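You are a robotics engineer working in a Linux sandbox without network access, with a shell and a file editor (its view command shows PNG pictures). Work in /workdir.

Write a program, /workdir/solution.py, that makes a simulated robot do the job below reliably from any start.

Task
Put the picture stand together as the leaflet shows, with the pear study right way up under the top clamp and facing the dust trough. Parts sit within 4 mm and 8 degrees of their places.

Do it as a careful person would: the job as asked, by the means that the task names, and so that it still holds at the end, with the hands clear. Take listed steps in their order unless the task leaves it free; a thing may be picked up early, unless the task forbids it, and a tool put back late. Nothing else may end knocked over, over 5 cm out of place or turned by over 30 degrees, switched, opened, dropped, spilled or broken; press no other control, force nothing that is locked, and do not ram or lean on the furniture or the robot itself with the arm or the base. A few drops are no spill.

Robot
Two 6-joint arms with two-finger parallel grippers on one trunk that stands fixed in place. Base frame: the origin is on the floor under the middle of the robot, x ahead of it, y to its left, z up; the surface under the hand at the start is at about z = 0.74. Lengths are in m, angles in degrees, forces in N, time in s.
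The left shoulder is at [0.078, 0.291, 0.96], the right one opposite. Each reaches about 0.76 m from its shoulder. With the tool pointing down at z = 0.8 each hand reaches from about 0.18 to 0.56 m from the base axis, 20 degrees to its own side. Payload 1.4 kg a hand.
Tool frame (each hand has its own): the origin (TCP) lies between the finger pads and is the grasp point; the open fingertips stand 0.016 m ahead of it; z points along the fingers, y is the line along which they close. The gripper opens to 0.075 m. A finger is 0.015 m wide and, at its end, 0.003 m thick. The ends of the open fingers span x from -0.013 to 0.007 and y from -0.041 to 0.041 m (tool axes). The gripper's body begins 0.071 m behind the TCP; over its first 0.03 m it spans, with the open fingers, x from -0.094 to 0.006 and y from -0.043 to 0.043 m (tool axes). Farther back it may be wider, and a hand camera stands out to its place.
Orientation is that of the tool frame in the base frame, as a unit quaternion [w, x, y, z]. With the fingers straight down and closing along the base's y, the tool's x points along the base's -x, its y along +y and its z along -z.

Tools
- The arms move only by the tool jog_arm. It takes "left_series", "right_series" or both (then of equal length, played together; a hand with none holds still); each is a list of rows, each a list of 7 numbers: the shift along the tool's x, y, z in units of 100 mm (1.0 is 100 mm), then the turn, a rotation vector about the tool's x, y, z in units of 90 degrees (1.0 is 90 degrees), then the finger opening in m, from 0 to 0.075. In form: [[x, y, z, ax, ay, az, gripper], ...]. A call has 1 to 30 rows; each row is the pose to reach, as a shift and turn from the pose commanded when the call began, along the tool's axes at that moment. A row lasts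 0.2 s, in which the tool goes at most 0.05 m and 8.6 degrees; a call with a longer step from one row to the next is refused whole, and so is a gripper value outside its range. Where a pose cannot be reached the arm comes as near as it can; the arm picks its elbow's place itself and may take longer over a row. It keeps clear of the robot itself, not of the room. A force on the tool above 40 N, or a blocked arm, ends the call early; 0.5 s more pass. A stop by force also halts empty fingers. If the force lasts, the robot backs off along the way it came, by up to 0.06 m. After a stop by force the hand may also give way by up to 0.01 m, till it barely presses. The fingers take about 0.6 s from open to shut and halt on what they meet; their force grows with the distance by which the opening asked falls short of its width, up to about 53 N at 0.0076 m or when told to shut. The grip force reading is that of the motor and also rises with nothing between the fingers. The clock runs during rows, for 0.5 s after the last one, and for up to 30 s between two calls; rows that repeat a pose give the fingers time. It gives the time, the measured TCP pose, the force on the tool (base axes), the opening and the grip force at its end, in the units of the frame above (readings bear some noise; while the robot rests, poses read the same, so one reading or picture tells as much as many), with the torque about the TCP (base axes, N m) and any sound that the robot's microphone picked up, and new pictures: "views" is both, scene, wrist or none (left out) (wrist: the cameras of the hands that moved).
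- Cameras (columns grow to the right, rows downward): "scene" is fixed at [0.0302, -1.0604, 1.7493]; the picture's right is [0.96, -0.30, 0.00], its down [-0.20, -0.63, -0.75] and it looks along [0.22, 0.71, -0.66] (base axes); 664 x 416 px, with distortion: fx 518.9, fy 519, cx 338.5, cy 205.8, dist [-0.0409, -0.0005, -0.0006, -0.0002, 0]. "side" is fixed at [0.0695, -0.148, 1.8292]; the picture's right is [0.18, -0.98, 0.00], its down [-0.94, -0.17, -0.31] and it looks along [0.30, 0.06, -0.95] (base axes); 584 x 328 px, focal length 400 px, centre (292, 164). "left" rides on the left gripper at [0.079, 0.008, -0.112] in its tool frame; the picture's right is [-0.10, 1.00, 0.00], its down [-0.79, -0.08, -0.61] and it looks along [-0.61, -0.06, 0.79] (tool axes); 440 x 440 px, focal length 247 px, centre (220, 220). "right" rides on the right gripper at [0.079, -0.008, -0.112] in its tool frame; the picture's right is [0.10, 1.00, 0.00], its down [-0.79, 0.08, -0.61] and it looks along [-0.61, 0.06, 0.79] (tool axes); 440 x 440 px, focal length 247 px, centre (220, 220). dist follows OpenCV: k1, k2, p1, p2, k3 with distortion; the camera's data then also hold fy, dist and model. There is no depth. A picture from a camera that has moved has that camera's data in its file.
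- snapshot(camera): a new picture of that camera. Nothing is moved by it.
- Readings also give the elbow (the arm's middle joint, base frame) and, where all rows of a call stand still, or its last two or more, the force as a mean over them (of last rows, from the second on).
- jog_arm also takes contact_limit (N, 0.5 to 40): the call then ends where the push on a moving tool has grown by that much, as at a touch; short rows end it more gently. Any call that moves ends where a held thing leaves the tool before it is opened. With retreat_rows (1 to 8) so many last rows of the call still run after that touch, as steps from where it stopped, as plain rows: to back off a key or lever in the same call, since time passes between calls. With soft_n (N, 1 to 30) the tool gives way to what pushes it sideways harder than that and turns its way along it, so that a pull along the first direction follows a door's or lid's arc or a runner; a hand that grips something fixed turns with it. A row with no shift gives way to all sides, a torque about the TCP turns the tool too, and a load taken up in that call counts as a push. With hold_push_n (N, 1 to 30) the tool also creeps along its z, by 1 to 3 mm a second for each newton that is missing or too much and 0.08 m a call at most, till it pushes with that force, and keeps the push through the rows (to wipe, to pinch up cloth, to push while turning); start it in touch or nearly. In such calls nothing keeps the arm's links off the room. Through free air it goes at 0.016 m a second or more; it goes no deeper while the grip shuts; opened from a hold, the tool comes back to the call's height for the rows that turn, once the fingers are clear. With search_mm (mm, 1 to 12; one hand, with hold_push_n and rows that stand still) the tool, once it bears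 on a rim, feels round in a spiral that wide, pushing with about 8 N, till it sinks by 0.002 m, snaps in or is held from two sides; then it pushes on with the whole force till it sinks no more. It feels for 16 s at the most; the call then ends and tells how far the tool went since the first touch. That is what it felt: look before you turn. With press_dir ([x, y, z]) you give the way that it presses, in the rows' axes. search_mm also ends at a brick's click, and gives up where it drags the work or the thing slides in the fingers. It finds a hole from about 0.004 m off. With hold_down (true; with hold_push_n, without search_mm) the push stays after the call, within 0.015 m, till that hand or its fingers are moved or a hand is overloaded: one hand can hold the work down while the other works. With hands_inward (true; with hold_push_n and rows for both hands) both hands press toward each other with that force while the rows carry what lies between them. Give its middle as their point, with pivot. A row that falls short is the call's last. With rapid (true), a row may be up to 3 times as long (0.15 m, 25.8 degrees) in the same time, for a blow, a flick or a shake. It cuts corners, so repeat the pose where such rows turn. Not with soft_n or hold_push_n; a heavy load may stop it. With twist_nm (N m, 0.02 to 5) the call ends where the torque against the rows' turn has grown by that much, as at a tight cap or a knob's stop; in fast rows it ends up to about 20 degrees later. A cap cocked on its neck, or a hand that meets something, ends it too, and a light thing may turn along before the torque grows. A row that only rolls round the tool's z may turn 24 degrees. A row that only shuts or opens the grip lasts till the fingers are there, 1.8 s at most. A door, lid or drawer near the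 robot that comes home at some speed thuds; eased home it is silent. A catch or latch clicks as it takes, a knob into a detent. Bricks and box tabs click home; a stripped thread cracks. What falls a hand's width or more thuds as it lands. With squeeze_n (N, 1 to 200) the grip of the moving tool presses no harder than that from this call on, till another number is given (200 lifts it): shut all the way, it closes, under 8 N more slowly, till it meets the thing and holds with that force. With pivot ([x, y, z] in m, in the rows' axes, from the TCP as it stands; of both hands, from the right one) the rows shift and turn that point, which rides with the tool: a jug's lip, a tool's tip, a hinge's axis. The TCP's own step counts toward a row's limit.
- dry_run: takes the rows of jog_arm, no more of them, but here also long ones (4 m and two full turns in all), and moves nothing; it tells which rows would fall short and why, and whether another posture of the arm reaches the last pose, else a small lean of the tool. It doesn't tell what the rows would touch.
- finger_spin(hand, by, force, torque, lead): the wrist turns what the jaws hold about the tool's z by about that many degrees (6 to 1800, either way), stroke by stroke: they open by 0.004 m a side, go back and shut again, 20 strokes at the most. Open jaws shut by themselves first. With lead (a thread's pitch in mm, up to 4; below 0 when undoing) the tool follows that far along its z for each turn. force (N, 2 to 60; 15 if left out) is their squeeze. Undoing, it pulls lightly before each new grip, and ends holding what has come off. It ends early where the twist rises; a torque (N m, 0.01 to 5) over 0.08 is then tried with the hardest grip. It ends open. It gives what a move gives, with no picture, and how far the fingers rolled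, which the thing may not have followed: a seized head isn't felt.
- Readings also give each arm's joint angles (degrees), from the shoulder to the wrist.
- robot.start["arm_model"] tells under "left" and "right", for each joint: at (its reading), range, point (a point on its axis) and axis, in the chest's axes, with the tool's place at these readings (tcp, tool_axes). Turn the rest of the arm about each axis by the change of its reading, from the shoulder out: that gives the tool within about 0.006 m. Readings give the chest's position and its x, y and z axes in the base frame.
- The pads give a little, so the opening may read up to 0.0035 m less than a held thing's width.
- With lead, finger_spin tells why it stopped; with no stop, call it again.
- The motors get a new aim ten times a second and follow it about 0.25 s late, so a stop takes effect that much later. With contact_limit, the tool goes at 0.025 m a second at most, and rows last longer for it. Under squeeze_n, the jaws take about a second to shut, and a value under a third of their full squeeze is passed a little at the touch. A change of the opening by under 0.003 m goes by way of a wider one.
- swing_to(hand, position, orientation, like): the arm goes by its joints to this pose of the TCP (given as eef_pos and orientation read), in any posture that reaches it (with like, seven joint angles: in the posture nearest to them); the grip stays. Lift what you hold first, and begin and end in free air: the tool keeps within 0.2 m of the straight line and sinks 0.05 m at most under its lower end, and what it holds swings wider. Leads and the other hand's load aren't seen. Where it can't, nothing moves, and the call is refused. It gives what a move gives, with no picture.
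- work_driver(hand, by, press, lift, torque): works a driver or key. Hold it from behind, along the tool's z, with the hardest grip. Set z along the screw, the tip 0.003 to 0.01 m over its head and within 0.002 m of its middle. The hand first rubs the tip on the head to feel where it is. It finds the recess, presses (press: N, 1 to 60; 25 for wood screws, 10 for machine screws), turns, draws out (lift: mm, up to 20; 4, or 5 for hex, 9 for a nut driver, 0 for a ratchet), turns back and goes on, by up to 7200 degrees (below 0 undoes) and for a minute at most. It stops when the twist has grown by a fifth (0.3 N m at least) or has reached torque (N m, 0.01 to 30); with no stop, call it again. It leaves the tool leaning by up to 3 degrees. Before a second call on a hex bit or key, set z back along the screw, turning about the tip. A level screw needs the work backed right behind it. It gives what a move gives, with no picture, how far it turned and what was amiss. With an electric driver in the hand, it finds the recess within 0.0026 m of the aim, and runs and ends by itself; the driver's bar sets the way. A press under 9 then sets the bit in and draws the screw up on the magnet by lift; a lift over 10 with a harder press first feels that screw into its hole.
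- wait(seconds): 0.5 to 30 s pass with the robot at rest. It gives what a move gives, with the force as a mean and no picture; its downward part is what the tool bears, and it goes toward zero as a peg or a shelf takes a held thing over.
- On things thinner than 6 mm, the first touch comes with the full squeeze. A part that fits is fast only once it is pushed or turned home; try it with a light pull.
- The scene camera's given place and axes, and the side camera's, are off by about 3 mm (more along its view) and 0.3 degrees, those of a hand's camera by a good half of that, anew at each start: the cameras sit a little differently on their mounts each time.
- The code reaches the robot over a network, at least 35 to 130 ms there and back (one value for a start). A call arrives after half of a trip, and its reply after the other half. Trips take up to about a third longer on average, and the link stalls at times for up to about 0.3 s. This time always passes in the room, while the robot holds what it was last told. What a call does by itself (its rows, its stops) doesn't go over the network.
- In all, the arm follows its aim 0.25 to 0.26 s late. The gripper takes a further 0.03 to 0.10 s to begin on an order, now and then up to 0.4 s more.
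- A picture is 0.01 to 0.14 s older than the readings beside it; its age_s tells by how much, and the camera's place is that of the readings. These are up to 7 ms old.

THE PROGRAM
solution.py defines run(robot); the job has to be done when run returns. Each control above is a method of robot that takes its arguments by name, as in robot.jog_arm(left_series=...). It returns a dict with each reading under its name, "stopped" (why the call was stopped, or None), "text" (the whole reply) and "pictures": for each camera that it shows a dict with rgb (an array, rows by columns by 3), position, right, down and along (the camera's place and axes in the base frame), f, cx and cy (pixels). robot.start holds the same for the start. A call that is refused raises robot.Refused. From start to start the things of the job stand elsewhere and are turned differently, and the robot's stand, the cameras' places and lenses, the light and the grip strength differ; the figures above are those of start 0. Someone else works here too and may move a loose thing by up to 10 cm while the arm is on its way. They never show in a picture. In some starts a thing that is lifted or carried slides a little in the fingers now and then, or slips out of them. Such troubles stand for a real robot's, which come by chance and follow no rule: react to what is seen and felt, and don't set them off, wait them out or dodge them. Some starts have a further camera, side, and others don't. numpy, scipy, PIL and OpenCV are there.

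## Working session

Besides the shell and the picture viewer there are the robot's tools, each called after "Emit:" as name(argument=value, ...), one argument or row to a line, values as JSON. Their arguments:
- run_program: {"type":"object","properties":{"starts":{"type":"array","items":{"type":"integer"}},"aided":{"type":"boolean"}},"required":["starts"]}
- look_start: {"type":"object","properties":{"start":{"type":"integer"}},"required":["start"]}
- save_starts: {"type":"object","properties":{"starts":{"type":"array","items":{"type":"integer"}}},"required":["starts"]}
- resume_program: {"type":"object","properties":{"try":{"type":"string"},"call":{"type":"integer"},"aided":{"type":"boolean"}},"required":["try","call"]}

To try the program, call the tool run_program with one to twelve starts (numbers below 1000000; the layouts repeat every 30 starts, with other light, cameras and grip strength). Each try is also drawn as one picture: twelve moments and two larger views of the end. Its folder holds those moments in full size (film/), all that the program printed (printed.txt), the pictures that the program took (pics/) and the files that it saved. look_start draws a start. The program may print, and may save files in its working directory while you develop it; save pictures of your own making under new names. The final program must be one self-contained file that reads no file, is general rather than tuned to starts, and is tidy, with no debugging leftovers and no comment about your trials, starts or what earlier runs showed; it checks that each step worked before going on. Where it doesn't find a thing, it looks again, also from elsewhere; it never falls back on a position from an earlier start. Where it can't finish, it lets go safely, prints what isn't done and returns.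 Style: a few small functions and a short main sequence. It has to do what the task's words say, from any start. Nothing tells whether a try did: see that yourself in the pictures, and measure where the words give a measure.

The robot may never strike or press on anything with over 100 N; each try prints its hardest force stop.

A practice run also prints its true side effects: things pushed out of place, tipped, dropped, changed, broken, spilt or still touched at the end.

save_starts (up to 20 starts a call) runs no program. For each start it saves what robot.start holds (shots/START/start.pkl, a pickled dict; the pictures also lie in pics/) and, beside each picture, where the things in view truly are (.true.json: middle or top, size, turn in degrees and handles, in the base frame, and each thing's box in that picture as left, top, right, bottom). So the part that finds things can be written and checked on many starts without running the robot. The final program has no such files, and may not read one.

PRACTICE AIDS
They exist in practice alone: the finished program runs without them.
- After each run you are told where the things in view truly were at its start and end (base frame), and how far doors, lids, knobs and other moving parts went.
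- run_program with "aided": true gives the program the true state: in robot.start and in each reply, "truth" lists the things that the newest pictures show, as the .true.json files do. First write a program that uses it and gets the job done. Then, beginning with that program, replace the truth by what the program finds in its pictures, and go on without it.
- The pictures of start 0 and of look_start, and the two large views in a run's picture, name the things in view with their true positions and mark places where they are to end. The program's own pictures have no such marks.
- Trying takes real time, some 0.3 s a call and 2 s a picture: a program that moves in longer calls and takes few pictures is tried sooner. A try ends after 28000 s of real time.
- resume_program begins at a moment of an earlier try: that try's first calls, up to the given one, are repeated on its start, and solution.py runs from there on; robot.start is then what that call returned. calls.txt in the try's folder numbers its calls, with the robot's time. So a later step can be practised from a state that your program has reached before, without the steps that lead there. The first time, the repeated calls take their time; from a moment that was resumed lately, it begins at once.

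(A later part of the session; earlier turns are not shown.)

```bash
cd /workdir && cat src/p3*.py src/p4*.py
```

```text
# ---------------------------------------------------------------- the arms

UPPER_ARM, FOREARM, FOREARM_BEND, WRIST, SHOULDER_OUT = 0.264, 0.2523, 13.76, 0.074, 0.02
WRIST_TO_TOOL = np.array([0.044, 0.0, 0.1663])
FRICTION = np.array([0.4, 1.1, 0.6, 0.55, 0.7, 0.6])  # degrees by which a moving joint trails its aim
STIFFNESS = np.array([80, 80, 80, 10, 10, 10]) * DEG  # N m per degree
WIDE_OPEN, NO_LOAD = 0.075, (0 * Z, 0 * Z)
# Standard deviations of what lies between readings and truth. Per joint: offset, sag under the
# hand's weight, gain and play; last the shifts of the shoulder and of the camera.
ARM_ERRORS = np.array([[3, 3, 3, 4, 2.5, 2.5], [1, 1, 1, 8, 8, 1], [0.006] * 6,
                       [0.12, 0.1, 0.1, 0.2, 0.25, 0.2], np.array([25, 25, 5, 1.5, 1.5, 1.5]) * MM])
FINGER = [(0.016, -0.005, 0.003), (0.004, -0.013, 0.005), (-0.008, -0.023, 0.007), (-0.024, -0.036, 0.013),
          (-0.04, -0.052, 0.02), (-0.06, -0.092, 0.0245)]  # sections: z, x of the back edge, thickness
HAND_BALLS = np.array([(x, y, -0.084, 0.024) for x in (-0.008, -0.044, -0.08) for y in (-0.027, 0, 0.027)]
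                      + [(-0.044, 0, z, 0.037) for z in (-0.115, -0.145, -0.175)]
                      + [(x, 0, -0.125, 0.014) for x in (0.005, 0.03, 0.055)] + [(0.087, 0, -0.123, 0.026)])
LINK_BALLS = [np.array([(0, 0, z, 0.05) for z in (0.14, 0.2, 0.264)]),
              np.array([(-0.03, 0, 0.06, 0.05), (-0.02, 0, 0.12, 0.045), (-0.01, 0, 0.18, 0.045), (0, 0, 0.25, 0.048)]),
              np.array([(-0.058, 0, 0.074, 0.048), (-0.03, 0, 0.03, 0.04)])]


def hand_balls(opening):
    """Balls (x, y, z, radius) that fill a hand, in its tool frame."""
    fingers = [(x, side * thick / 2, min(z, 0.0145), thick / 2) for z, back, thick in FINGER
               for x in np.linspace(back + thick / 2, 0.008 - thick / 2, 3) for side in (-1, 1)]
    outward = np.vstack([np.sign(fingers) * [0, 0.5, 0, 0], 0 * HAND_BALLS])
    return np.vstack([fingers, HAND_BALLS]) + np.multiply.outer(opening, outward)


def ball_gap(points, radii, others, other_radii):
    """The least gap between two sets of balls; the first set may come in many poses."""
    squares = (points ** 2).sum(-1)[..., None] + (others ** 2).sum(-1) - 2 * points @ others.T
    return ((np.sqrt(np.abs(squares)) - other_radii).min(-1) - radii).min(-1)


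class Linkage:
    """An arm's kinematics, with a running estimate of how it differs from its readings."""

    def __init__(self, name, start):
        model = start["arm_model"][name]
        self.sign = -1 if name == "left" else 1
        self.base = np.add(start["chest position"], model["point"][0][:2] + model["point"][1][2:])
        self.limits = np.delete(model["range"], 2, 0).T
        self.errors, self.doubt = np.zeros((5, 6)), np.diag(ARM_ERRORS.ravel() ** 2)

    def links(self, q):
        """Frames of the upper arm, forearm, wrist and tool."""
        q = np.moveaxis(q, -1, 0)
        upper = shift(self.base) @ turn(Z, self.sign * q[0]) @ slide(X, SHOULDER_OUT) @ turn(Y, q[1])
        fore = upper @ slide(Z, UPPER_ARM) @ turn(Y, q[2] - FOREARM_BEND)
        wrist = fore @ slide(Z, FOREARM) @ turn(Y, q[3] + FOREARM_BEND)
        hand = wrist @ slide(Z, WRIST) @ turn(X, self.sign * (q[4] - 90)) @ turn(Z, self.sign * q[5])
        return upper, fore, wrist, hand @ shift(WRIST_TO_TOOL)

    def solve(self, T):
        """Joint angles for tool pose(s), and the reach that is left to spare."""
        R = T[..., :3, :3]
        x, y, z = np.moveaxis(T[..., :3, 3] - R @ WRIST_TO_TOOL - self.base, -1, 0)
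        yaw = np.arctan2(y, x)
        out, side, up = np.moveaxis(turn(Z, -yaw / DEG)[..., :3, :3] @ R, (-2, -1), (0, 1))
        pitch = np.arctan2(out[2], up[2]) % (2 * np.pi)
        r, h = np.hypot(x, y) - SHOULDER_OUT - WRIST * np.sin(pitch), z - WRIST * np.cos(pitch)
        bend = np.arccos(np.clip((r * r + h * h - UPPER_ARM ** 2 - FOREARM ** 2) / (2 * UPPER_ARM * FOREARM), -1, 1))
        shoulder = np.arctan2(r, h) - np.arctan2(FOREARM * np.sin(bend), UPPER_ARM + FOREARM * np.cos(bend))
        elbow = bend + FOREARM_BEND * DEG
        q = [self.sign * yaw, shoulder, elbow, pitch - shoulder - elbow,
             np.arccos(np.clip(self.sign * side[2], -1, 1)), self.sign * np.arctan2(side[0], side[1])]
        return np.stack(q, -1) / DEG, UPPER_ARM + FOREARM - np.hypot(r, h)

    def jacobian(self, q):
        """The tool's motion in its own frame for one degree of each joint."""
        return untwist(inv(self.links(q)[3]) @ self.links(q + 0.01 * np.eye(6))[3]).T / 0.01

    def error_terms(self, q):
        """How much of its offset, sag, gain and play shows in each joint at these angles."""
        upper, fore, wrist, tool = self.links(q)
        weight, levers = apply(tool, HAND_BALLS[9:10, :3])[..., 0, :], np.zeros_like(q)
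        for joint, frame in enumerate((upper, fore, wrist, wrist @ slide(Z, WRIST) @ turn(Z, 90)), 1):
            levers[..., joint] = np.cross(frame[..., :3, 1], weight - frame[..., :3, 3])[..., 2]
        return np.stack([np.ones_like(q), levers, q - self.limits.mean(0), np.ones_like(q)], -2)

    def joint_errors(self, q):
        return (self.error_terms(q) * self.errors[:4]).sum(-2)

    def true_links(self, q):
        links = [shift(self.errors[4, :3]) @ link for link in self.links(q + self.joint_errors(q))]
        return links[:3] + [links[3] @ shift(self.errors[4, 3:])]

    def reach(self, T):
        """The readings at which the tool is truly at pose(s) T, and the margin to the arm's limits."""
        q, spare = self.solve(shift(-self.errors[4, :3]) @ T @ shift(-self.errors[4, 3:]))
        q = q - self.joint_errors(q)
        margins = np.minimum(q - self.limits[0], self.limits[1] - q) - [0, 0, 0, 0, 12, 0]
        return q, np.minimum(margins.min(-1), np.minimum(spare / MM, q[..., 2] - FOREARM_BEND - 10))

    def error_effects(self, q):
        """The tool's motion for one unit of each of the arm's errors."""
        J, tool = self.jacobian(q + self.joint_errors(q)), self.true_links(q)[3]
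        shifts = np.vstack([np.hstack([tool[:3, :3].T, np.eye(3)]), np.zeros((3, 6))])
        return np.hstack([J * terms for terms in self.error_terms(q)] + [shifts])

    def tool_doubt(self, q):
        effects = self.error_effects(q)
        return effects @ self.doubt @ effects.T + np.diag(spread(0.1, 0.03) ** 2)

    def learn(self, q, seen, seen_doubt):
        """Kalman update from the tool's pose as the camera has found it."""
        before = self.tool_doubt(q)
        gain = self.doubt @ self.error_effects(q).T @ inv(before)
        for _ in range(2):
            self.errors += (gain @ untwist(inv(self.true_links(q)[3]) @ seen)).reshape(5, 6)
        self.doubt -= gain @ (before - seen_doubt) @ gain.T

    def forget_play(self, travel):
        keep = np.ones((5, 6))
        keep[3] = 0.95 * np.exp(-travel / 4)
        self.errors *= keep
        self.doubt = self.doubt * np.outer(keep, keep) + np.diag(((1 - keep ** 2) * ARM_ERRORS ** 2).ravel())

    def balls(self, q, opening):
        """Centres and radii of balls that fill the whole arm."""
        sets = zip(self.true_links(q), LINK_BALLS + [hand_balls(opening)])
        centres = [apply(link, balls[..., :3]) for link, balls in sets]
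        return np.concatenate(centres, -2), np.vstack(LINK_BALLS + [hand_balls(0)])[:, 3]


class Eye:
    """A camera; `pose` is that of the frame which carries it."""

    def __init__(self, name, picture, carrier=None):
        camera = shift(picture["position"])
        camera[:3, :3] = Rotation.from_matrix(np.c_[picture["right"], picture["down"], picture["along"]]).as_matrix()
        self.name, self.pose = name, camera if carrier is None else carrier
        self.mount, self.size = inv(self.pose) @ camera, picture["rgb"].shape[:2]
        self.focal, self.centre = picture["f"], np.array([picture["cx"], picture["cy"]]) - 0.5

    @property
    def camera(self):
        return self.pose @ self.mount

    @property
    def pivot(self):
        return self.pose

    def nudge(self, v):
        self.pose = self.pose @ twist(v)

    def chain(self):
        return [self]

    def pose_doubt(self):
        return np.diag(spread(4, 0.4) ** 2)

    def pixels(self, points):
        """Where points of the camera's frame show in its picture."""
        return points[..., :2] / np.maximum(points[..., 2:], MM) * self.focal + self.centre

    def field(self):
        return np.ones(self.size, np.uint8)


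class Arm(Linkage, Eye):
    """Moves one arm; `q` are its readings and `pose` is where its tool truly is."""

    def __init__(self, robot, name):
        Linkage.__init__(self, name, robot.start)
        self.robot, self.name, self.grip = robot, name, WIDE_OPEN
        self.lean, self.trim, self.load = np.zeros(6), np.zeros(6), NO_LOAD
        self.read(robot.start)
        self.aim = self.pose
        Eye.__init__(self, name, robot.start["pictures"][name], self.pose)

    def pose_doubt(self):
        return self.tool_doubt(self.q)

    def field(self):
        """The pixels of the hand's camera that its own gripper leaves free."""
        field, sections = super().field(), zip(FINGER, FINGER[1:] + [(-0.074, -0.094, 0.0245)])
        hulls = [[(x, side * (self.opening / 2 + y), z) for z, back, thick in pair for x in (0.008, back) for y in (0, thick)]
                 for pair in sections for side in (-1, 1)]
        for hull in hulls + [list(product((0.008, -0.094), (-0.043, 0.043), (-0.063, -0.125)))]:
            outline = self.pixels(apply(inv(self.mount), np.array(hull)))
            cv2.fillConvexPoly(field, cv2.convexHull(outline.round().astype(np.int32)), 0)
        return field

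    def read(self, reply):
        rotation = Rotation.from_quat(np.roll(reply[self.name + "_orientation"], -1))
        self.q = self.solve(twist(np.r_[reply[self.name + "_eef_pos"], rotation.as_rotvec()]))[0]
        self.opening = reply[self.name + "_gripper_width"]
        self.pose = self.true_links(self.q)[3]

    def send(self, aims, **options):
        """Plays poses as rows, cutting steps that are too long for a row."""
        poses = [self.aim]
        for aim in aims:
            step = untwist(inv(poses[-1]) @ aim)
            count = int(max(norm(step[:3]) / 0.047, norm(step[3:]) / (8.2 * DEG))) + 1
            poses += list(poses[-1] @ twist(np.outer(np.arange(1, count + 1) / count, step)))
        for k in range(1, len(poses), 30):
            batch, before = np.array(poses[k:k + 30]), self.q
            rows = np.c_[untwist(inv(self.aim) @ batch) / spread(100, 90), np.full(len(batch), self.grip)]
            reply = self.robot.jog_arm(**{self.name + "_series": rows.tolist()}, **options)
            self.read(reply)
            self.forget_play(np.abs(self.q - before))
            self.aim = batch[-1]
            if reply["stopped"]:
                self.aim, self.lean = self.links(self.q)[3], np.zeros(6)
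                raise Trouble(reply["stopped"])

    def lead(self, q, force, at):
        """By how many degrees the aims must lead the soft joints for a force (N) at a point of the tool."""
        J = self.jacobian(q).T / DEG
        return rotate(self.links(q)[3], J[:, :3] + np.cross(J[:, 3:], at)) @ force / STIFFNESS

    def follow(self, path, push=0 * Z, at=0 * Z):
        """Goes through joint angles, making up for friction and load; a point of the tool may push."""
        aims, last = [], self.q
        for q, force in zip(path, np.broadcast_to(push, (len(path), 3))):
            self.lean, last = np.clip(self.lean + (q - last) / 0.25, -1, 1), q
            aims.append(q + self.lean * FRICTION + self.trim + self.lead(q, force, at) + self.lead(q, *self.load))
        self.send(self.links(np.array(aims + aims[-1:]))[3])

    def glide(self, goal, pace=0.012, **options):
        """Goes straight to a pose, by `pace` m a row."""
        step = untwist(inv(self.pose) @ goal)
        count = int(max(norm(step[:3]), 0.2 * norm(step[3:])) / pace) + 1
        path, margin = self.reach(self.pose @ twist(np.outer(np.arange(1, count + 1) / count, step)))
        if margin.min() < -3 or np.abs(np.diff(np.vstack([self.q, path]), axis=0)).max() > 30:
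            raise Trouble("a straight move is out of reach")
        self.follow(path, **options)

    def settle(self, goal, within=1.5 * MM, points=np.zeros((1, 3)), tries=4):
        """Glides to a pose through free air and trims until points of the tool frame are there."""
        for _ in range(tries):
            self.glide(goal)
            if norm(apply(goal, points) - apply(self.pose, points)).max() < within:
                return
            self.trim = np.clip(self.trim + 0.4 * (self.reach(goal)[0] - self.q), -3, 3)

    def relax(self):
        """Stays where it is without pressing on anything."""
        self.lean, self.trim = np.zeros((2, 6))
        self.follow([self.q])

    def set_grip(self, opening, **options):
        self.grip = opening
        self.send([self.aim], **options)


# ---------------------------------------------------------------- seeing

SPOTS = np.stack(np.meshgrid(np.arange(0.2, 0.64, 4 * MM), np.arange(-0.76, 0.6, 4 * MM), BOARD_TOP + 0.015,
                             indexing="ij"), -1)[:, :, 0]


def lookup(image, uv, *layer):
    index = np.clip(uv + 0.5, 0, np.array(image.shape[:-3:-1]) - 1).astype(int)
    return image[(*layer, index[..., 1], index[..., 0])]


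def open_field(eye, arms):
    """The pixels of a camera that no arm covers."""
    field = eye.field()
    for centres, radii in (arm.balls(arm.q, arm.opening) for arm in arms if arm is not eye):
        for centre, radius in zip(apply(inv(eye.camera), centres), radii):
            if centre[2] > 0.4 * norm(centre):
                cv2.circle(field, eye.pixels(centre).astype(int).tolist(), int(radius / centre[2] * eye.focal), 0, -1)
    return cv2.erode(field, np.ones((9, 9), np.uint8), borderValue=0) > 0


class View:
    """A picture from a camera, taken where it is now."""

    def __init__(self, eye, arms, picture):
        self.eye, self.field, self.ignored = eye, open_field(eye, arms), []
        self.rgb = picture["rgb"].astype(np.float32)
        if "dist" in picture:
            lens = np.c_[np.eye(3, 2) * eye.focal, np.r_[eye.centre, 1]]
            self.rgb = cv2.undistort(self.rgb, lens, np.array(picture["dist"], float))
        smooth = cv2.GaussianBlur(self.rgb, (0, 0), 0.7)
        dx, dy = cv2.Sobel(smooth, -1, 1, 0) / 8, cv2.Sobel(smooth, -1, 0, 1) / 8
        cosine, sine = (dx * dx - dy * dy).sum(-1), (2 * dx * dy).sum(-1)
        contrast = np.sqrt(np.hypot(cosine, sine)) / (smooth.mean(-1) + 40)
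        strength, angle = np.clip((contrast - 0.015) / (contrast + 0.04), 0, 1), np.arctan2(sine, cosine)
        layers = [strength * self.field * np.exp(4 * np.cos(angle - k * np.pi / 6) - 4) for k in range(12)]
        self.edges = {0: (255 * np.array(layers)).astype(np.uint8)}

    def agreement(self, poses, points, along, blur):
        """How well edge points lie on like-running edges, for each of their poses in the world."""
        if blur not in self.edges:
            disc = cv2.getStructuringElement(cv2.MORPH_ELLIPSE, (blur | 1, blur | 1))
            layers = np.array([cv2.GaussianBlur(cv2.dilate(layer, disc), (0, 0), 0.5 * blur) for layer in self.edges[0]])
            self.edges[blur] = ((layers - layers.mean(0)) * self.field).astype(np.int16)
        poses = (inv(self.eye.camera) @ poses).astype(np.float32)
        points, along = apply(poses, points.astype(np.float32)), rotate(poses, along.astype(np.float32))
        run = along[..., :2] * points[..., 2:] - points[..., :2] * along[..., 2:]
        layer = np.round(np.arctan2(run[..., 0], -run[..., 1]) * 12 / np.pi).astype(int) % 12
        return lookup(self.edges[blur], self.eye.pixels(points), layer).mean(-1) / 255

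    def outline(self, thing, things):
        """The thing's edge points that should show, and their directions, in the world."""
        shape, pose, camera = thing.shape, thing.pose, self.eye.camera
        points = apply(pose, shape.points + 0.2 * MM * shape.outward)
        uv, onward = self.eye.pixels(apply(inv(camera), np.array([points, points + rotate(pose, shape.along)])))
        shown = np.flatnonzero(lookup(self.field, uv) & (norm(onward - uv) > 2.5 * ranks(len(uv))))
        for other in things:
            shown = shown[~other.hides(camera[:3, 3], points[shown])]
        return apply(pose, shape.points[shown]), rotate(pose, shape.along[shown])

    def oddness(self, things):
        """Which spots over the table show, and how unlike the bare board or table they look."""
        eye, uv = self.eye.camera[:3, 3], self.eye.pixels(apply(inv(self.eye.camera), SPOTS))
        ground, seen = eye + (SPOTS - eye) * (eye[2] - BOARD_TOP - MM) / (eye[2] - SPOTS[..., 2:]), lookup(self.field, uv)
        for thing in things:
            seen &= ~thing.hides(eye, ground)
        tints = np.log(cv2.remap(self.rgb, uv.astype(np.float32), None, cv2.INTER_LINEAR) + 10)
        tints -= 0.8 * tints.mean(-1, keepdims=True)
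        on_board = things[0].distance(ground) < 2 * MM
        for area in (seen & on_board, seen & ~on_board):
            tints[area] -= np.median(tints[area], 0) if area.any() else 0
        return np.array([seen, seen * (np.clip(norm(tints) / 0.1, 0, 1) - 0.5)])

    def misses(self, points, along, reach):
        """Per edge point: pixels to the nearest edge, its weight, and pixels per m of motion."""
        camera = self.eye.camera
        points, along = apply(inv(camera), points), rotate(inv(camera), along)
        run = unit(along[:, :2] * points[:, 2:] - points[:, :2] * along[:, 2:])
        across, steps = run[:, ::-1] * [-1, 1], np.arange(-reach - 1, reach + 1.1, 0.5)
        line = self.eye.pixels(points)[:, None] + steps[:, None] * across[:, None]
        colours = sum(cv2.remap(self.rgb, (line + k * run[:, None]).astype(np.float32), None, cv2.INTER_CUBIC)
                      for k in (-1, 0, 1)) / 3
        change = norm(colours[:, 2:] - colours[:, :-2])
        before, here, after = change[:, :-2], change[:, 1:-1], change[:, 2:]
        peak = (here >= before) & (here > after) & lookup(self.field, line[:, 2:-2])
        contrast = peak * here / (colours[:, 2:-2].mean(-1) + 40)
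        offsets = steps[2:-2] + 0.25 * peak * (before - after) / np.minimum(before - 2 * here + after, -1e-6)
        best = np.arange(len(points)), (contrast / (contrast + 0.15) * np.exp(-(offsets / reach) ** 2)).argmax(1)
        weight = np.clip((contrast[best] - 0.025) / 0.06, 0, 1) / (1 + (3 * offsets[best] / reach) ** 2)
        slope = np.c_[across, -(across * points[:, :2]).sum(1) / points[:, 2]] * self.eye.focal / points[:, 2:]
        return offsets[best], weight, rotate(camera, slope)


def search(score, doubt, blurs, count=500):
    """Narrows a random cloud of small motions down to the one that scores best."""
    root, kept, width = np.linalg.cholesky(doubt), np.zeros((1, 6)), 1.3
    for blur in blurs:
        picks = kept[RANDOM.integers(len(kept), size=(3, count))]
        cloud = np.vstack([kept, picks[0] + 0.5 * (picks[1] - picks[2]) + width * RANDOM.normal(size=(count, 6))]).clip(-4, 4)
        merit = score(twist(cloud @ root.T), blur) - 0.002 * (cloud ** 2).sum(1)
        kept, width = cloud[np.argsort(-merit)[:25]], width * 0.45
    return root @ kept[0]


def ranks(count):
    """Numbers from 0 to 1 by which a row of points can be thinned out evenly."""
    return np.arange(count) * 0.618034 % 1


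def thinned(points, along, count):
    some = np.argsort((ranks(len(points)) + RANDOM.random()) % 1)[:count]
    return points[some], along[some]


def align_eye(view, things, landmarks):
    """Roughly corrects a camera's pose, so that things at known places fit its picture."""
    eye, outlines = view.eye, [view.outline(thing, things) for thing in landmarks]
    points, along = thinned(*map(np.vstack, zip(*outlines)), 200)
    doubt, tool = eye.pose_doubt(), eye.pose
    blurs, count = ((14, 10, 8, 6, 4, 2, 2), 1500) if doubt[3:, 3:].trace() > (1.5 * DEG) ** 2 else ((4, 2, 2), 200)
    if len(points) > 60:
        eye.nudge(search(lambda moves, blur: view.agreement(tool @ inv(tool @ moves), points, along, blur),
                         doubt, blurs, count))


def align_thing(views, things, thing, slack):
    """Roughly corrects a thing's pose, within its slack."""
    outlines = [(view, *thinned(*view.outline(thing, things), 120)) for view in views]
    outlines, pivot = [outline for outline in outlines if len(outline[1]) > 20], thing.pivot

    def score(moves, blur):
        return np.mean([view.agreement(pivot @ moves @ inv(pivot), *edges, blur) for view, *edges in outlines], 0)

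    if outlines:
        thing.nudge(search(score, np.diag(slack ** 2), (8, 6, 4, 2, 2, 0)))


def refine(views, things, priors, fitted=None):
    """Fits hands and things, each drawn to a prior pose as far as its doubt says; gives the doubts left."""
    slots = {node: slice(6 * k, 6 * k + 6) for k, node in enumerate(priors)}
    moved = np.hstack([untwist(inv(node.pivot) @ node.pose @ inv(pose) @ node.pivot) for node, (pose, _) in priors.items()])
    prior = inv(block_diag(*(doubt for _, doubt in priors.values())))
    outlines = [(view, thing, inv(thing.pose), *view.outline(thing, things))
                for view in views for thing in fitted or things if thing not in view.ignored]
    for reach in (4, 3, 2.5, 2, 1.5, 1.5):
        normal, pull = prior.copy(), -prior @ moved
        for view, thing, undo, points, along in (outline for outline in outlines if len(outline[3])):
            points, along = apply(thing.pose @ undo, points), rotate(thing.pose @ undo, along)
            offsets, weight, slope = view.misses(points, along, reach)
            J = np.zeros((len(points), len(moved)))
            for node, sign in [(view.eye, -1)] + [(node, 1) for node in thing.chain()]:
                if node in slots:
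                    back = inv(node.pivot)
                    J[:, slots[node]] += sign * np.c_[rotate(back, slope), np.cross(apply(back, points), rotate(back, slope))]
            normal += J.T @ (J * weight[:, None])
            pull += J.T @ (weight * offsets)
        step = np.linalg.solve(normal, pull)
        moved += step
        for node, slot in slots.items():
            node.nudge(step[slot])
    return {node: inv(normal)[slot, slot] for node, slot in slots.items()}


def edge_weights(views, things, subjects):
    """For each of the subjects' edge points that should show: how well a picture bears it out."""
    outlines = [(view, *view.outline(thing, things)) for view in views for thing in subjects]
    weights = [view.misses(points, along, 2.5)[1] for view, points, along in outlines if len(points)]
    return np.concatenate(weights + [np.zeros(15)])


def support(views, things, subjects):
    return edge_weights(views, things, subjects).mean()


def match(views, things, thing, guess, slack):
    """Fits a thing from a guess; gives how much of its outline then shows, what share, and its pose."""
    thing.put(guess, thing.parent)
    align_thing(views, things, thing, slack)
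    refine(views, things, {thing: (guess, np.diag(slack ** 2))}, [thing])
    weights = edge_weights(views, things, [thing])
    return (weights - 0.45).sum(), weights.mean(), thing.pose


def distinct(poses, count):
    """The first few poses that are neither alike nor alike but for half a turn."""
    found = []
    while len(poses) and len(found) < count:
        found.append(poses[0])
        distance, angle = apart(poses[0], poses)
        poses = poses[(distance > 0.06) | (np.abs(angle - 90) < 70)]
    return found


def likeliest(view, poses, points, along):
    """The poses, best first, in which edge points agree best with a picture."""
    for sample, kept in ((80, 8000), (400, 4000)):
        poses = poses[np.argsort(-view.agreement(poses, *thinned(points, along, sample), 4))[:kept]]
    return poses


def sightings(views, things, shape, rest):
    """Likely poses for a shape that lies anywhere on the table, turned up as in `rest`."""
    seen, odd = sum(view.oddness(things) for view in views)
    rest, half = rest @ shift(-shape.bounds.mean(0)), np.ptp(rotate(rest, shape.corners), axis=0) / 2
    yaws, around, merits = turn(Z, np.arange(0, 180, 4)), SPOTS[:71, :71] - SPOTS[35, 35], []
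    for yaw in yaws:
        beyond = (np.abs(rotate(inv(yaw), around)) - half)[..., :2].max(-1)
        inside, rim = beyond < 0, (beyond > 4 * MM) & (beyond < 0.02)
        merits.append(cv2.filter2D(odd / (seen + 0.5), -1, inside / inside.sum() - 0.7 * rim / rim.sum()))
    yaw, row, column = np.unravel_index(np.argsort(-np.array(merits), None)[:20000], np.shape(merits))
    return distinct(shift(SPOTS[row, column] + (half[2] - 0.012) * Z) @ yaws[yaw] @ rest, 4)


def dropped(shape, pose, things):
    """The pose in which a shape would come to lie on the things if it were let fall from this one."""
    body = np.clip(RANDOM.uniform(*shape.bounds + [[-0.01], [0.01]], (2000, 3)), *shape.bounds)
    body = rotate(pose, body[box_distance(shape.boxes, body) == 0])
    levels = np.arange(TABLE_TOP, TABLE_TOP + 0.04, 2 * MM)[:, None]
    columns = (body + pose[:3, 3]) * (X + Y) + levels[..., None] * Z
    ground = np.max([np.where(thing.distance(columns) < 0.9 * MM, levels, TABLE_TOP) for thing in things], (0, 1))
    rise = np.c_[np.ones(len(body)), body[:, 1], -body[:, 0]]
    height, *tilt = linprog(rise.mean(0), -rise, body[:, 2] - ground, bounds=[(0, 1), (-0.5, 0.5), (-0.5, 0.5)]).x
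    return twist(np.r_[pose[:2, 3], height, tilt, 0]) @ shift(-pose[:3, 3]) @ pose
```

```bash
cd /workdir && cat src/p5*.py src/p6*.py
```

```text
# ---------------------------------------------------------------- the parts and how to hold them

PAD, FINGER_ROOM, STAND_OFF, HOVER = 0.007, 0.018, 0.04, 0.01
HANDOVER_COST = 4


class Part(Thing):
    """A loose thing, with its seat on the foot and the ways in which a hand can hold it.

    tips: the points that meet the stand first; depth: how far it goes down from there;
    slant: its turn about x and y as it does so (degrees); slides: how far it may slide down alone;
    holds: a closing axis, with the values of x, y and z at which the pads may lie. Lengths in mm.
    """

    def __init__(self, name, shape, weight, seat, depth, tips, slant, holds, symmetry=1, slides=0):
        super().__init__(name, shape)
        self.seats = shift(np.array(seat) * MM) @ turn(Z, np.arange(symmetry) * 360 / symmetry)
        self.depth, self.tips, self.slides = depth * MM, np.array(tips) * MM, slides * MM
        self.weight, self.slant, self.grasp = weight, np.r_[slant, 0] * DEG, None
        squares = {"x": turn(Z, -90), "y": np.eye(4), "z": turn(X, 90)}
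        tilts = (turn(Y, np.arange(0, 360, 15))[:, None] @ turn(Z, [0, 180]) @ slide(Z, -PAD)).reshape(-1, 4, 4)
        grasps = np.vstack([shift(np.array(spot) * MM) @ squares[axis] @ tilts
                            for axis, *values in holds for spot in product(*values)])
        balls = hand_balls(self.width(grasps) + FINGER_ROOM)
        self.grasps = grasps[(box_distance(shape.boxes, apply(grasps, balls[..., :3])) - balls[..., 3]).min(-1) > 4 * MM]

    def width(self, grasps):
        """What lies between the pads: the whole part, or the trough's wall if they are off its middle."""
        closing = grasps[..., :3, 1]
        whole = np.ptp(self.shape.bounds, axis=0)[np.abs(closing).argmax(-1)]
        return np.where(np.abs((self.lever(grasps) * closing).sum(-1)) > 0.012, 3 * MM, whole)

    def lever(self, grasps):
        """How far the pads are from the part's middle, along each of its axes."""
        return (grasps @ slide(Z, PAD))[..., :3, 3] - self.shape.bounds.mean(0)


def stand_parts():
    """The parts in the leaflet's order."""
    along, heights = (-95, -65, -35, 0, 35, 65, 95), (-10, 25, 55, 85, 115, 145, 178)
    uprights = [Part(f"{side} upright", UPRIGHT, 0.45, (30, y, 52), 36, [(0, 0, -30)], (-4, 4),
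                     [(axis, [0], [0], heights) for axis in "xy"], 4) for side, y in (("right", -85), ("left", 85))]
    return uprights + [
        Part("ledge", LEDGE, 1.3, (21, 0, 68), 184, [(9, -85, -10), (9, 85, -10)], (0, -6), [("x", [0], along, (2, 7))], slides=77),
        Part("dust trough", TROUGH, 0.7, (-38, 0, 27), 6, [(0, -90, -11), (0, 90, -11)], (0, 2),
             [("x", (-18.5, 0, 18.5), (-75, -35, 0, 35, 75), (8,)), ("y", [0], (-88.5, 88.5), (8,))], 2),
        Part("pear study", STUDY, 0.6, (8, 0, 135), 8, [(0, -90, -65), (0, 90, -65)], (0, 0),
             [("x", [0], (-70, -35, 0, 35, 70), (-45, 0, 45))]),
        Part("top clamp", CLAMP, 1.0, (21, 0, 200), 42, [(9, -85, 0), (9, 85, 0)], (0, -6), [("x", [0], along, (7, 12))])]


# ---------------------------------------------------------------- planning

def strain(margin, gap):
    """The cost of coming near the arm's limits or near an obstacle."""
    return np.where((margin > 2) & (gap > MM), 6 / np.abs(margin) + 5 * MM / (np.abs(gap) + 1e-9), np.inf)


class Planner:
    """Knows where the arms and things are, and works out grasps, routes and vantage points."""

    def __init__(self, robot):
        self.arms = [Arm(robot, "left"), Arm(robot, "right")]
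        self.board = Thing("work board", BOARD)
        self.foot = Thing("foot", FOOT, self.board, (20, 0, 0))
        self.parts = stand_parts()
        self.scenery = [Thing("room", ROOM, None, (0, 0, 0)), Thing("leaflet", LEAFLET, self.board, (160, 0, -10))]
        self.scenery[1].local = self.scenery[1].local @ turn(Y, 30)
        places = RANDOM.uniform([0.28, -0.1, 0.9], [0.42, 0.1, 1.08], (400, 3))
        self.meetings = twist(np.c_[places, Rotation.random(400, RANDOM).as_rotvec()])

    @property
    def things(self):
        return [self.board, self.foot] + [part for part in self.parts if part.local is not None]

    def other(self, arm):
        return self.arms[arm is self.arms[0]]

    def balls(self, arm, q, opening=None, without=()):
        """Balls that fill an arm and what it holds."""
        centres, radii = arm.balls(q, arm.opening if opening is None else opening)
        for part in self.parts:
            if part.parent is arm and part not in without:
                grid = np.array(list(product(*(np.linspace(a, b, int((b - a) / 0.026) + 2) for a, b in part.shape.bounds.T))))
                centres = np.concatenate([centres, apply(arm.true_links(q)[3] @ part.local, grid)], -2)
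                radii = np.r_[radii, np.zeros(len(grid))]
        return centres, radii

    def clearance(self, arm, q, opening=None, without=(), snug=1):
        """The least gap between an arm and all else; gaps at the fingertips count `snug` times."""
        centres, radii = self.balls(arm, q, opening, without)
        distances = [thing.distance(centres) for thing in self.scenery + self.things if thing not in without and not thing.held]
        gap, other = ((np.min(distances, 0) - radii) * np.where(radii < 4 * MM, snug, 1)).min(-1), self.other(arm)
        if other in without:
            return gap
        return np.minimum(gap, ball_gap(centres, radii, *self.balls(other, other.q, None, without)))

    def rate(self, arm, part, tools, opening, alone=True):
        """The cost of each column of tool poses, which the arm is to pass through with a part."""
        q, margin = arm.reach(tools)
        margin, gap = margin.min(0), np.zeros(len(opening))
        fit, without = margin > 2, [part] + [self.other(arm)] * alone
        if fit.any():
            gap[fit] = self.clearance(arm, q[:, fit], opening[fit], without, snug=3).min(0)
        return strain(margin, gap)

    def picking_costs(self, arm, part):
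        tools = part.pose @ part.grasps
        steps = np.array([tools @ slide(Z, -STAND_OFF), tools, slide(Z, 0.05) @ tools])
        return self.rate(arm, part, steps, part.width(part.grasps) + FINGER_ROOM) + 10 * norm(part.lever(part.grasps))

    def placing_costs(self, arm, part, grasps):
        """Costs by release pose and grasp, and those poses; some parts may slide the last bit."""
        costs, releases = [], []
        for seat, short in product(self.foot.pose @ part.seats, np.arange(0, part.slides + MM, 7 * MM)):
            tools = (slide(Z, np.linspace(short, part.depth + 3 * HOVER, 5)) @ seat)[:, None] @ grasps
            steps = np.vstack([tools, tools[:1] @ slide(Z, -0.025)])
            costs.append(self.rate(arm, part, steps, part.width(grasps) + FINGER_ROOM) + 50 * short)
            releases.append(slide(Z, short) @ seat)
        return np.array(costs) + 15 * norm(grasps[:, None, :3, 3] - part.tips).max(1), releases

    def meeting_margins(self, arm, grasps):
        return arm.reach(self.meetings[:, None] @ grasps)[1]

    @staticmethod
    def hand_gaps(part, grasps, grasp):
        """The gaps between hands at each of the grasps and a hand at the one grasp."""
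        ones, other = (hand_balls(part.width(g) + FINGER_ROOM) for g in (grasps, grasp))
        return ball_gap(apply(grasps, ones[..., :3]), other[:, 3], apply(grasp, other[:, :3]), other[:, 3])

    def onward_costs(self, arm, part, grasps):
        """What it takes to seat a part from each grasp, by way of the other hand if need be."""
        costs = np.minimum(self.placing_costs(arm, part, grasps)[0].min(0), 4 * HANDOVER_COST)
        theirs = self.placing_costs(self.other(arm), part, part.grasps)[0].min(0) + HANDOVER_COST
        useful = [k for k in np.argsort(theirs)[:25] if theirs[k] < costs.min() + 3]
        mine = self.meeting_margins(arm, grasps) > 8 if useful else None
        for k in useful:
            meet = (mine & (self.meeting_margins(self.other(arm), part.grasps[k]) > 8)).sum(0) > 2
            apart_enough = self.hand_gaps(part, grasps, part.grasps[k]) > 0.016
            costs = np.where(meet & apart_enough, np.minimum(costs, theirs[k]), costs)
        return costs

    def plan_pick(self, part):
        """The best arm and grasp with which to take a part up."""
        options = []
        for arm in self.arms:
            costs = self.picking_costs(arm, part)
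            grasps, costs = part.grasps[costs < np.inf], costs[costs < np.inf]
            if len(grasps):
                costs += self.onward_costs(arm, part, grasps)
                options.append((costs.min(), arm.name, arm, grasps[costs.argmin()]))
        if not options:
            raise Trouble(f"no hand can take the {part.name}")
        log("plan_pick", part.name, [(round(float(o[0]), 1), o[1], describe(o[3])) for o in options])  # DEV
        return min(options)[2:]

    def plan_handover(self, part):
        """Where a held part is to meet the other hand, and that hand's grasp."""
        giver, taker, held = part.parent, self.other(part.parent), inv(part.local)
        gaps = self.hand_gaps(part, part.grasps, held)
        grasps, gaps = part.grasps[gaps > 0.01], gaps[gaps > 0.01]
        q, margin = giver.reach(self.meetings @ held)
        giving = strain(margin, self.clearance(giver, q, without=[taker]) - 0.02)
        costs = giving[:, None] + self.onward_costs(taker, part, grasps) + 10 * norm(part.lever(grasps))
        rough = costs + strain(self.meeting_margins(taker, grasps), gaps)
        meetings, choices = np.unravel_index(np.argsort(rough, None)[:600], rough.shape)
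        tools = self.meetings[meetings] @ grasps[choices]
        costs = costs[meetings, choices] + self.rate(taker, part, np.array([tools, tools @ slide(Z, -STAND_OFF)]),
                                                     part.width(grasps[choices]) + FINGER_ROOM, alone=False)
        if costs.min() == np.inf:
            raise Trouble(f"the hands cannot pass the {part.name}")
        log("plan_handover", part.name, round(costs.min(), 1), describe(grasps[choices[costs.argmin()]]))  # DEV
        return self.meetings[meetings[costs.argmin()]], grasps[choices[costs.argmin()]]

    def route(self, arm, goal):
        """Joint angles along a clear way to the goal, by two waypoints that are bred from random ones."""
        def curves(vias, count):
            t = (1 - np.cos(np.linspace(0, np.pi, count)))[:, None] / 2
            return (1 - t) ** 3 * arm.q + 3 * t * (1 - t) * ((1 - t) * vias[:, :1] + t * vias[:, 1:]) + t ** 3 * goal

        ends = np.minimum(self.clearance(arm, np.array([arm.q, goal])), 0.03) - 2 * MM
        kept = np.linspace(arm.q, goal, 4)[None, 1:3]
        for generation, width in enumerate((0, 20, 35, 15, 50, 25, 10, 50, 25, 10, 5)):
            vias = np.vstack([kept, kept[RANDOM.integers(len(kept), size=40 * bool(width))]])
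            vias[len(kept):] += RANDOM.normal(0, width, vias[len(kept):].shape) * RANDOM.random((len(vias) - len(kept), 2, 1))
            vias = np.clip(vias, arm.limits[0] + [0, 0, 24, 2, 14, 2], arm.limits[1] - [0, 0, 10, 2, 14, 2])
            paths = curves(vias, 36)
            steps = norm(np.diff(apply(arm.links(paths)[3], HAND_BALLS[[6, -1], :3]), axis=1)).max(-1)
            gone, gaps = np.c_[np.zeros(len(vias)), steps.cumsum(1)], self.clearance(arm, paths)
            wanted = np.minimum(np.minimum(ends[0] + 0.12 * gone, ends[1] + 0.12 * (gone[:, -1:] - gone)), 0.028)
            lack = (np.maximum(wanted - gaps, 0) / (np.maximum(wanted, 0) + 4 * MM)).max(1)
            order = np.argsort(5 * lack + gone[:, -1] + 10 * np.maximum(wanted - gaps, 0).mean(1))
            kept, lack = vias[order[:5]], lack[order[0]]
            if lack <= 0.04 * generation:
                break
        if lack > 0.6:
            raise Trouble(f"the {arm.name} arm finds no clear way")
        span = np.abs(np.diff(curves(kept, 36)[0], axis=0)).max(1).sum()
        return curves(kept, int(span / 5) + 3)[0, 1:]

    def sharpness(self, arm, q, points, steepness=-1):
        """How well the hand's camera would place a group of points, as an information matrix."""
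        cameras = arm.true_links(q)[3] @ arm.mount
        eyes = cameras[:, None, :3, 3]
        rays, ranges = unit(points - eyes), norm(points - eyes)
        seen = lookup(open_field(arm, []), arm.pixels(apply(inv(cameras), points))) & (rays[..., 2] < -steepness)
        for thing in self.things:
            seen &= ~thing.hides(eyes, points)
        centres, radii = self.other(arm).balls(self.other(arm).q, self.other(arm).opening)
        depths = rays @ np.swapaxes(centres - eyes, 1, 2)
        crossed = norm(centres - eyes)[:, None] ** 2 - depths ** 2 < (radii + 4 * MM) ** 2
        seen &= ~(crossed & (depths > 0) & (depths < ranges[..., None] + 0.05)).any(-1)
        weights = seen * seen.mean(1, keepdims=True) ** 2 / np.maximum(ranges, 0.2) ** 2 / len(points)
        return weights.sum(1)[:, None, None] * np.eye(3) - np.einsum("np,npi,npj->nij", weights, rays, rays)

    def vantage(self, arm, groups, sweep=(), steepness=0.25):
        """Joint angles from which a hand sees groups of points best, clear of the other arm's sweep."""
        count, other = int(5000 / (1 - steepness)), self.other(arm)
        aims = twist(np.c_[np.vstack(groups).mean(0) + RANDOM.normal(0, 0.03, (count, 3)),
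                           Rotation.random(count, RANDOM).as_rotvec()])
        aims = aims[aims[:, 2, 2] < -steepness]
        cameras = aims @ slide(Z, -RANDOM.uniform(0.18, 0.5, len(aims))) @ turn(X, -24)
        q, margin = arm.reach(cameras @ inv(arm.mount))
        q = np.vstack([arm.q, q[margin > 5][:700]])
        gaps = [self.clearance(arm, q)] + [ball_gap(*self.balls(arm, q), *self.balls(other, step)) for step in sweep]
        q = q[np.min(gaps, 0) > 0.04][:300]
        if not len(q):
            raise Trouble(f"the {arm.name} hand finds no place to look from")
        merit = -0.006 * np.abs(q - arm.q).max(1)
        for points, weight in [(points, 1 / len(groups)) for points in groups] + [(edge_points([self.foot]), 0.3)]:
            known = 0.2 * np.eye(3) + 0.3 * bool(len(sweep)) * self.sharpness(other, other.q[None], points)
            merit += weight * np.linalg.slogdet(known + self.sharpness(arm, q, points, steepness))[1]
        return q[merit.argmax()]


def edge_points(things, near=None):
    """Some points just outside the things' edges: from all over, or those next to a place."""
    points = np.vstack([apply(thing.pose, thing.shape.points + MM * thing.shape.outward) for thing in things])
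    if near is not None:
        points = points[np.argsort(norm(points - near))[:60]]
    return RANDOM.permutation(points)[:30]


# ---------------------------------------------------------------- finding things

PARKED, AHEAD = np.array([-60.0, 0, 95, 80, 90, 0]), np.array([0.0, -10, 95, 80, 90, 0])
SURE = 0.5  # the share of a thing's edges that must be borne out for it to count as seen
AT_REST, LYING = spread(0.4, 0.4), spread((4, 5, 1), (0.7, 3, 2))
NEAR = [spread(1, 1), spread(2.5, 1.5)]
IN_HAND = [spread((slip, 1, slip), (0.3, slip, 0.3)) for slip in (1.5, 3, 3, 7, 7)]


class Watcher(Planner):
    """Keeps the poses of hands and things up to date with the cameras."""

    def __init__(self, robot):
        super().__init__(robot)
        self.robot, self.scene = robot, Eye("scene", robot.start["pictures"]["scene"])

    def travel(self, arm, q):
        if np.abs(q - arm.q).max() > 1.5:
            arm.follow(self.route(arm, q))

    def photograph(self, eyes):
        reply = self.robot.wait(seconds=0.5)
        for arm in self.arms:
            arm.read(reply)
        return [View(eye, self.arms, self.robot.snapshot(camera=eye.name)["pictures"][eye.name]) for eye in eyes]

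    def orient(self, view, unsure=None):
        """Finds a camera's pose from the things at rest; ignores them if they do not show clearly."""
        eye, things, start = view.eye, self.things, view.eye.pose
        landmarks, results = [thing for thing in things if not thing.held and unsure not in thing.chain()], []
        while len(results) < 4 and not any(share > 0.68 for share, _ in results):
            align_eye(view, things, landmarks)
            refine([view], things, {eye: (start, eye.pose_doubt())}, landmarks)
            results.append((support([view], things, landmarks), eye.pose))
            eye.pose = start
        share, eye.pose = max(results, key=first)
        log("orient", eye.name, np.round([r[0] for r in results], 2), untwist(inv(start) @ eye.pose) / spread(1, 1))  # DEV
        if share < SURE:
            eye.pose, view.ignored = start, landmarks

    def look(self, eyes, subject=None, slacks=NEAR):
        """Takes pictures and fits the hands' poses to them, and a subject's within one of its slacks."""
        views, things = self.photograph(eyes), self.things
        priors = {eye: (eye.pose, eye.pose_doubt()) for eye in eyes}
        for view in views:
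            self.orient(view, subject)
        priors |= {thing: (thing.pose, np.diag(AT_REST ** 2)) for thing in things[1:]}
        if subject:
            guess = subject.pose
            fits = [(*match(views, things, subject, guess, slack), slack) for slack in slacks]
            *_, pose, slack = max(fits, key=lambda fit: fit[0] - 2 * fit[3][0] / MM)
            log("match", [(int(f[0]), round(float(f[1]), 2)) for f in fits])  # DEV
            subject.put(pose, subject.parent)
            priors[subject] = guess, np.diag(slack ** 2)
        places = {part: part.local for part in self.parts if part is not subject}
        for node, doubt in refine(views, things, priors).items():
            if node in self.arms:
                node.learn(node.q, node.pose, doubt)
            elif node in places:
                node.local = places[node]
        for view in views:
            view.eye = copy(view.eye)
        keep(self, views, subject)  # DEV
        return views

    def spot_board(self):
        """Tries to find the board, and all that has its place on it, in the scene camera."""
        self.board.put(np.eye(4))
        tops = [(apply(thing.pose, thing.shape.points[top]), thing.shape.along[top])
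                for thing in (self.board, self.foot) for top in [thing.shape.outward[:, 2] > 0]]
        poses = twist(RANDOM.uniform([0.3, -0.45, BOARD_TOP, 0, 0, -0.4], [0.6, 0.3, BOARD_TOP, 0, 0, 0.4], (60000, 6)))
        views, slack, results = self.photograph([self.scene]), spread((10, 10, 0.01), (0.001, 0.001, 2)), []
        guesses = distinct(likeliest(views[0], poses, *map(np.vstack, zip(*tops))), 5)
        for _ in range(12):
            self.board.put(guesses.pop() if guesses else max(results, key=first)[1] @ twist(RANDOM.normal(0, slack)))
            for _ in range(3):
                refine(views, self.things, {self.board: (self.board.pose, np.diag(slack ** 2))})
            results.append((support(views, self.things, self.things), self.board.pose))
        share, self.board.local = max(results, key=first)
        log("board", np.round([r[0] for r in results], 2), untwist(self.board.pose) / spread(1, 1))  # DEV
        return share > 0.6

    def survey(self):
        for k, place in ((0, (105, 220, 34)), (1, (105, 310, 34)), (4, (80, -265, 69))):
            self.parts[k].parent, self.parts[k].local = self.board, shift(np.array(place) * MM)
        for posture in (PARKED, AHEAD) * 2:
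            if self.spot_board():
                return self.find()
            for arm in self.arms:
                arm.follow(np.linspace(arm.q, posture, 20))
        raise Trouble("the work board is not to be seen")

    def overview(self):
        """Pictures of the whole work place: two from each hand and one from the scene camera."""
        patch, views = np.array(list(product(np.linspace(-0.2, 0.1, 6), np.linspace(-0.18, 0.18, 7), [0.03]))), []
        for arm in self.arms:
            self.travel(self.other(arm), PARKED)
            arm.set_grip(WIDE_OPEN)
            for y in (0.15, 0.3):
                self.travel(arm, self.vantage(arm, [apply(self.board.pose, patch - arm.sign * y * Y)], steepness=0.7))
                views += self.look([arm])
        return views + self.look([self.scene])

    def fit_from(self, views, part, guess):
        """Matches a missing part to the pictures, as if it had been let fall near a guess."""
        start = dropped(part.shape, guess @ shift(RANDOM.normal(0, [3 * MM, 6 * MM, 3 * MM])), self.things)
        fit, part.local = match(views, self.things + [part], part, start, LYING), None
        return *fit, part, guess

    def identify(self, views, parts, guesses):
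        """Places the one of the parts that fits the pictures best; tells whether any does."""
        flips = turn(Z, [0, 180])
        fits = [self.fit_from(views, part, guess @ flip) for part, guess, flip in product(parts, guesses, flips)]
        *_, pose, _, guess = max(fits, key=first)
        guess = shift((pose - guess)[:3, 3]) @ guess
        fits += [self.fit_from(views, part, guess @ flip) for part, flip in product(parts * 4, flips)]
        _, share, pose, part, _ = max(fits, key=first)
        log("identify", part.name, [(f[3].name[-5:], int(f[0]), round(float(f[1]), 2)) for f in [max(fits, key=first)] + [f for f in sorted(fits, key=first)[::-1] if f[3] is not part or apart(f[2], pose)[0] > .01 or 10 < apart(f[2], pose)[1] < 190 - 20 * (len(part.seats) > 1)][:2]])  # DEV
        if share > SURE:
            part.put(pose, self.board)
        return share > SURE

    def find(self):
        """Looks the work place over until the places of all parts are known."""
        for _ in range(3):
            views = self.overview()
            while missing := [part for part in self.parts if part.local is None]:
                if not self.identify(views, missing, sightings(views, self.things + self.scenery, missing[0].shape, np.eye(4))):
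                    break
            else:
                return keep(self, views)  # DEV
                return
        raise Trouble(f"the {missing[0].name} is not to be seen")
```

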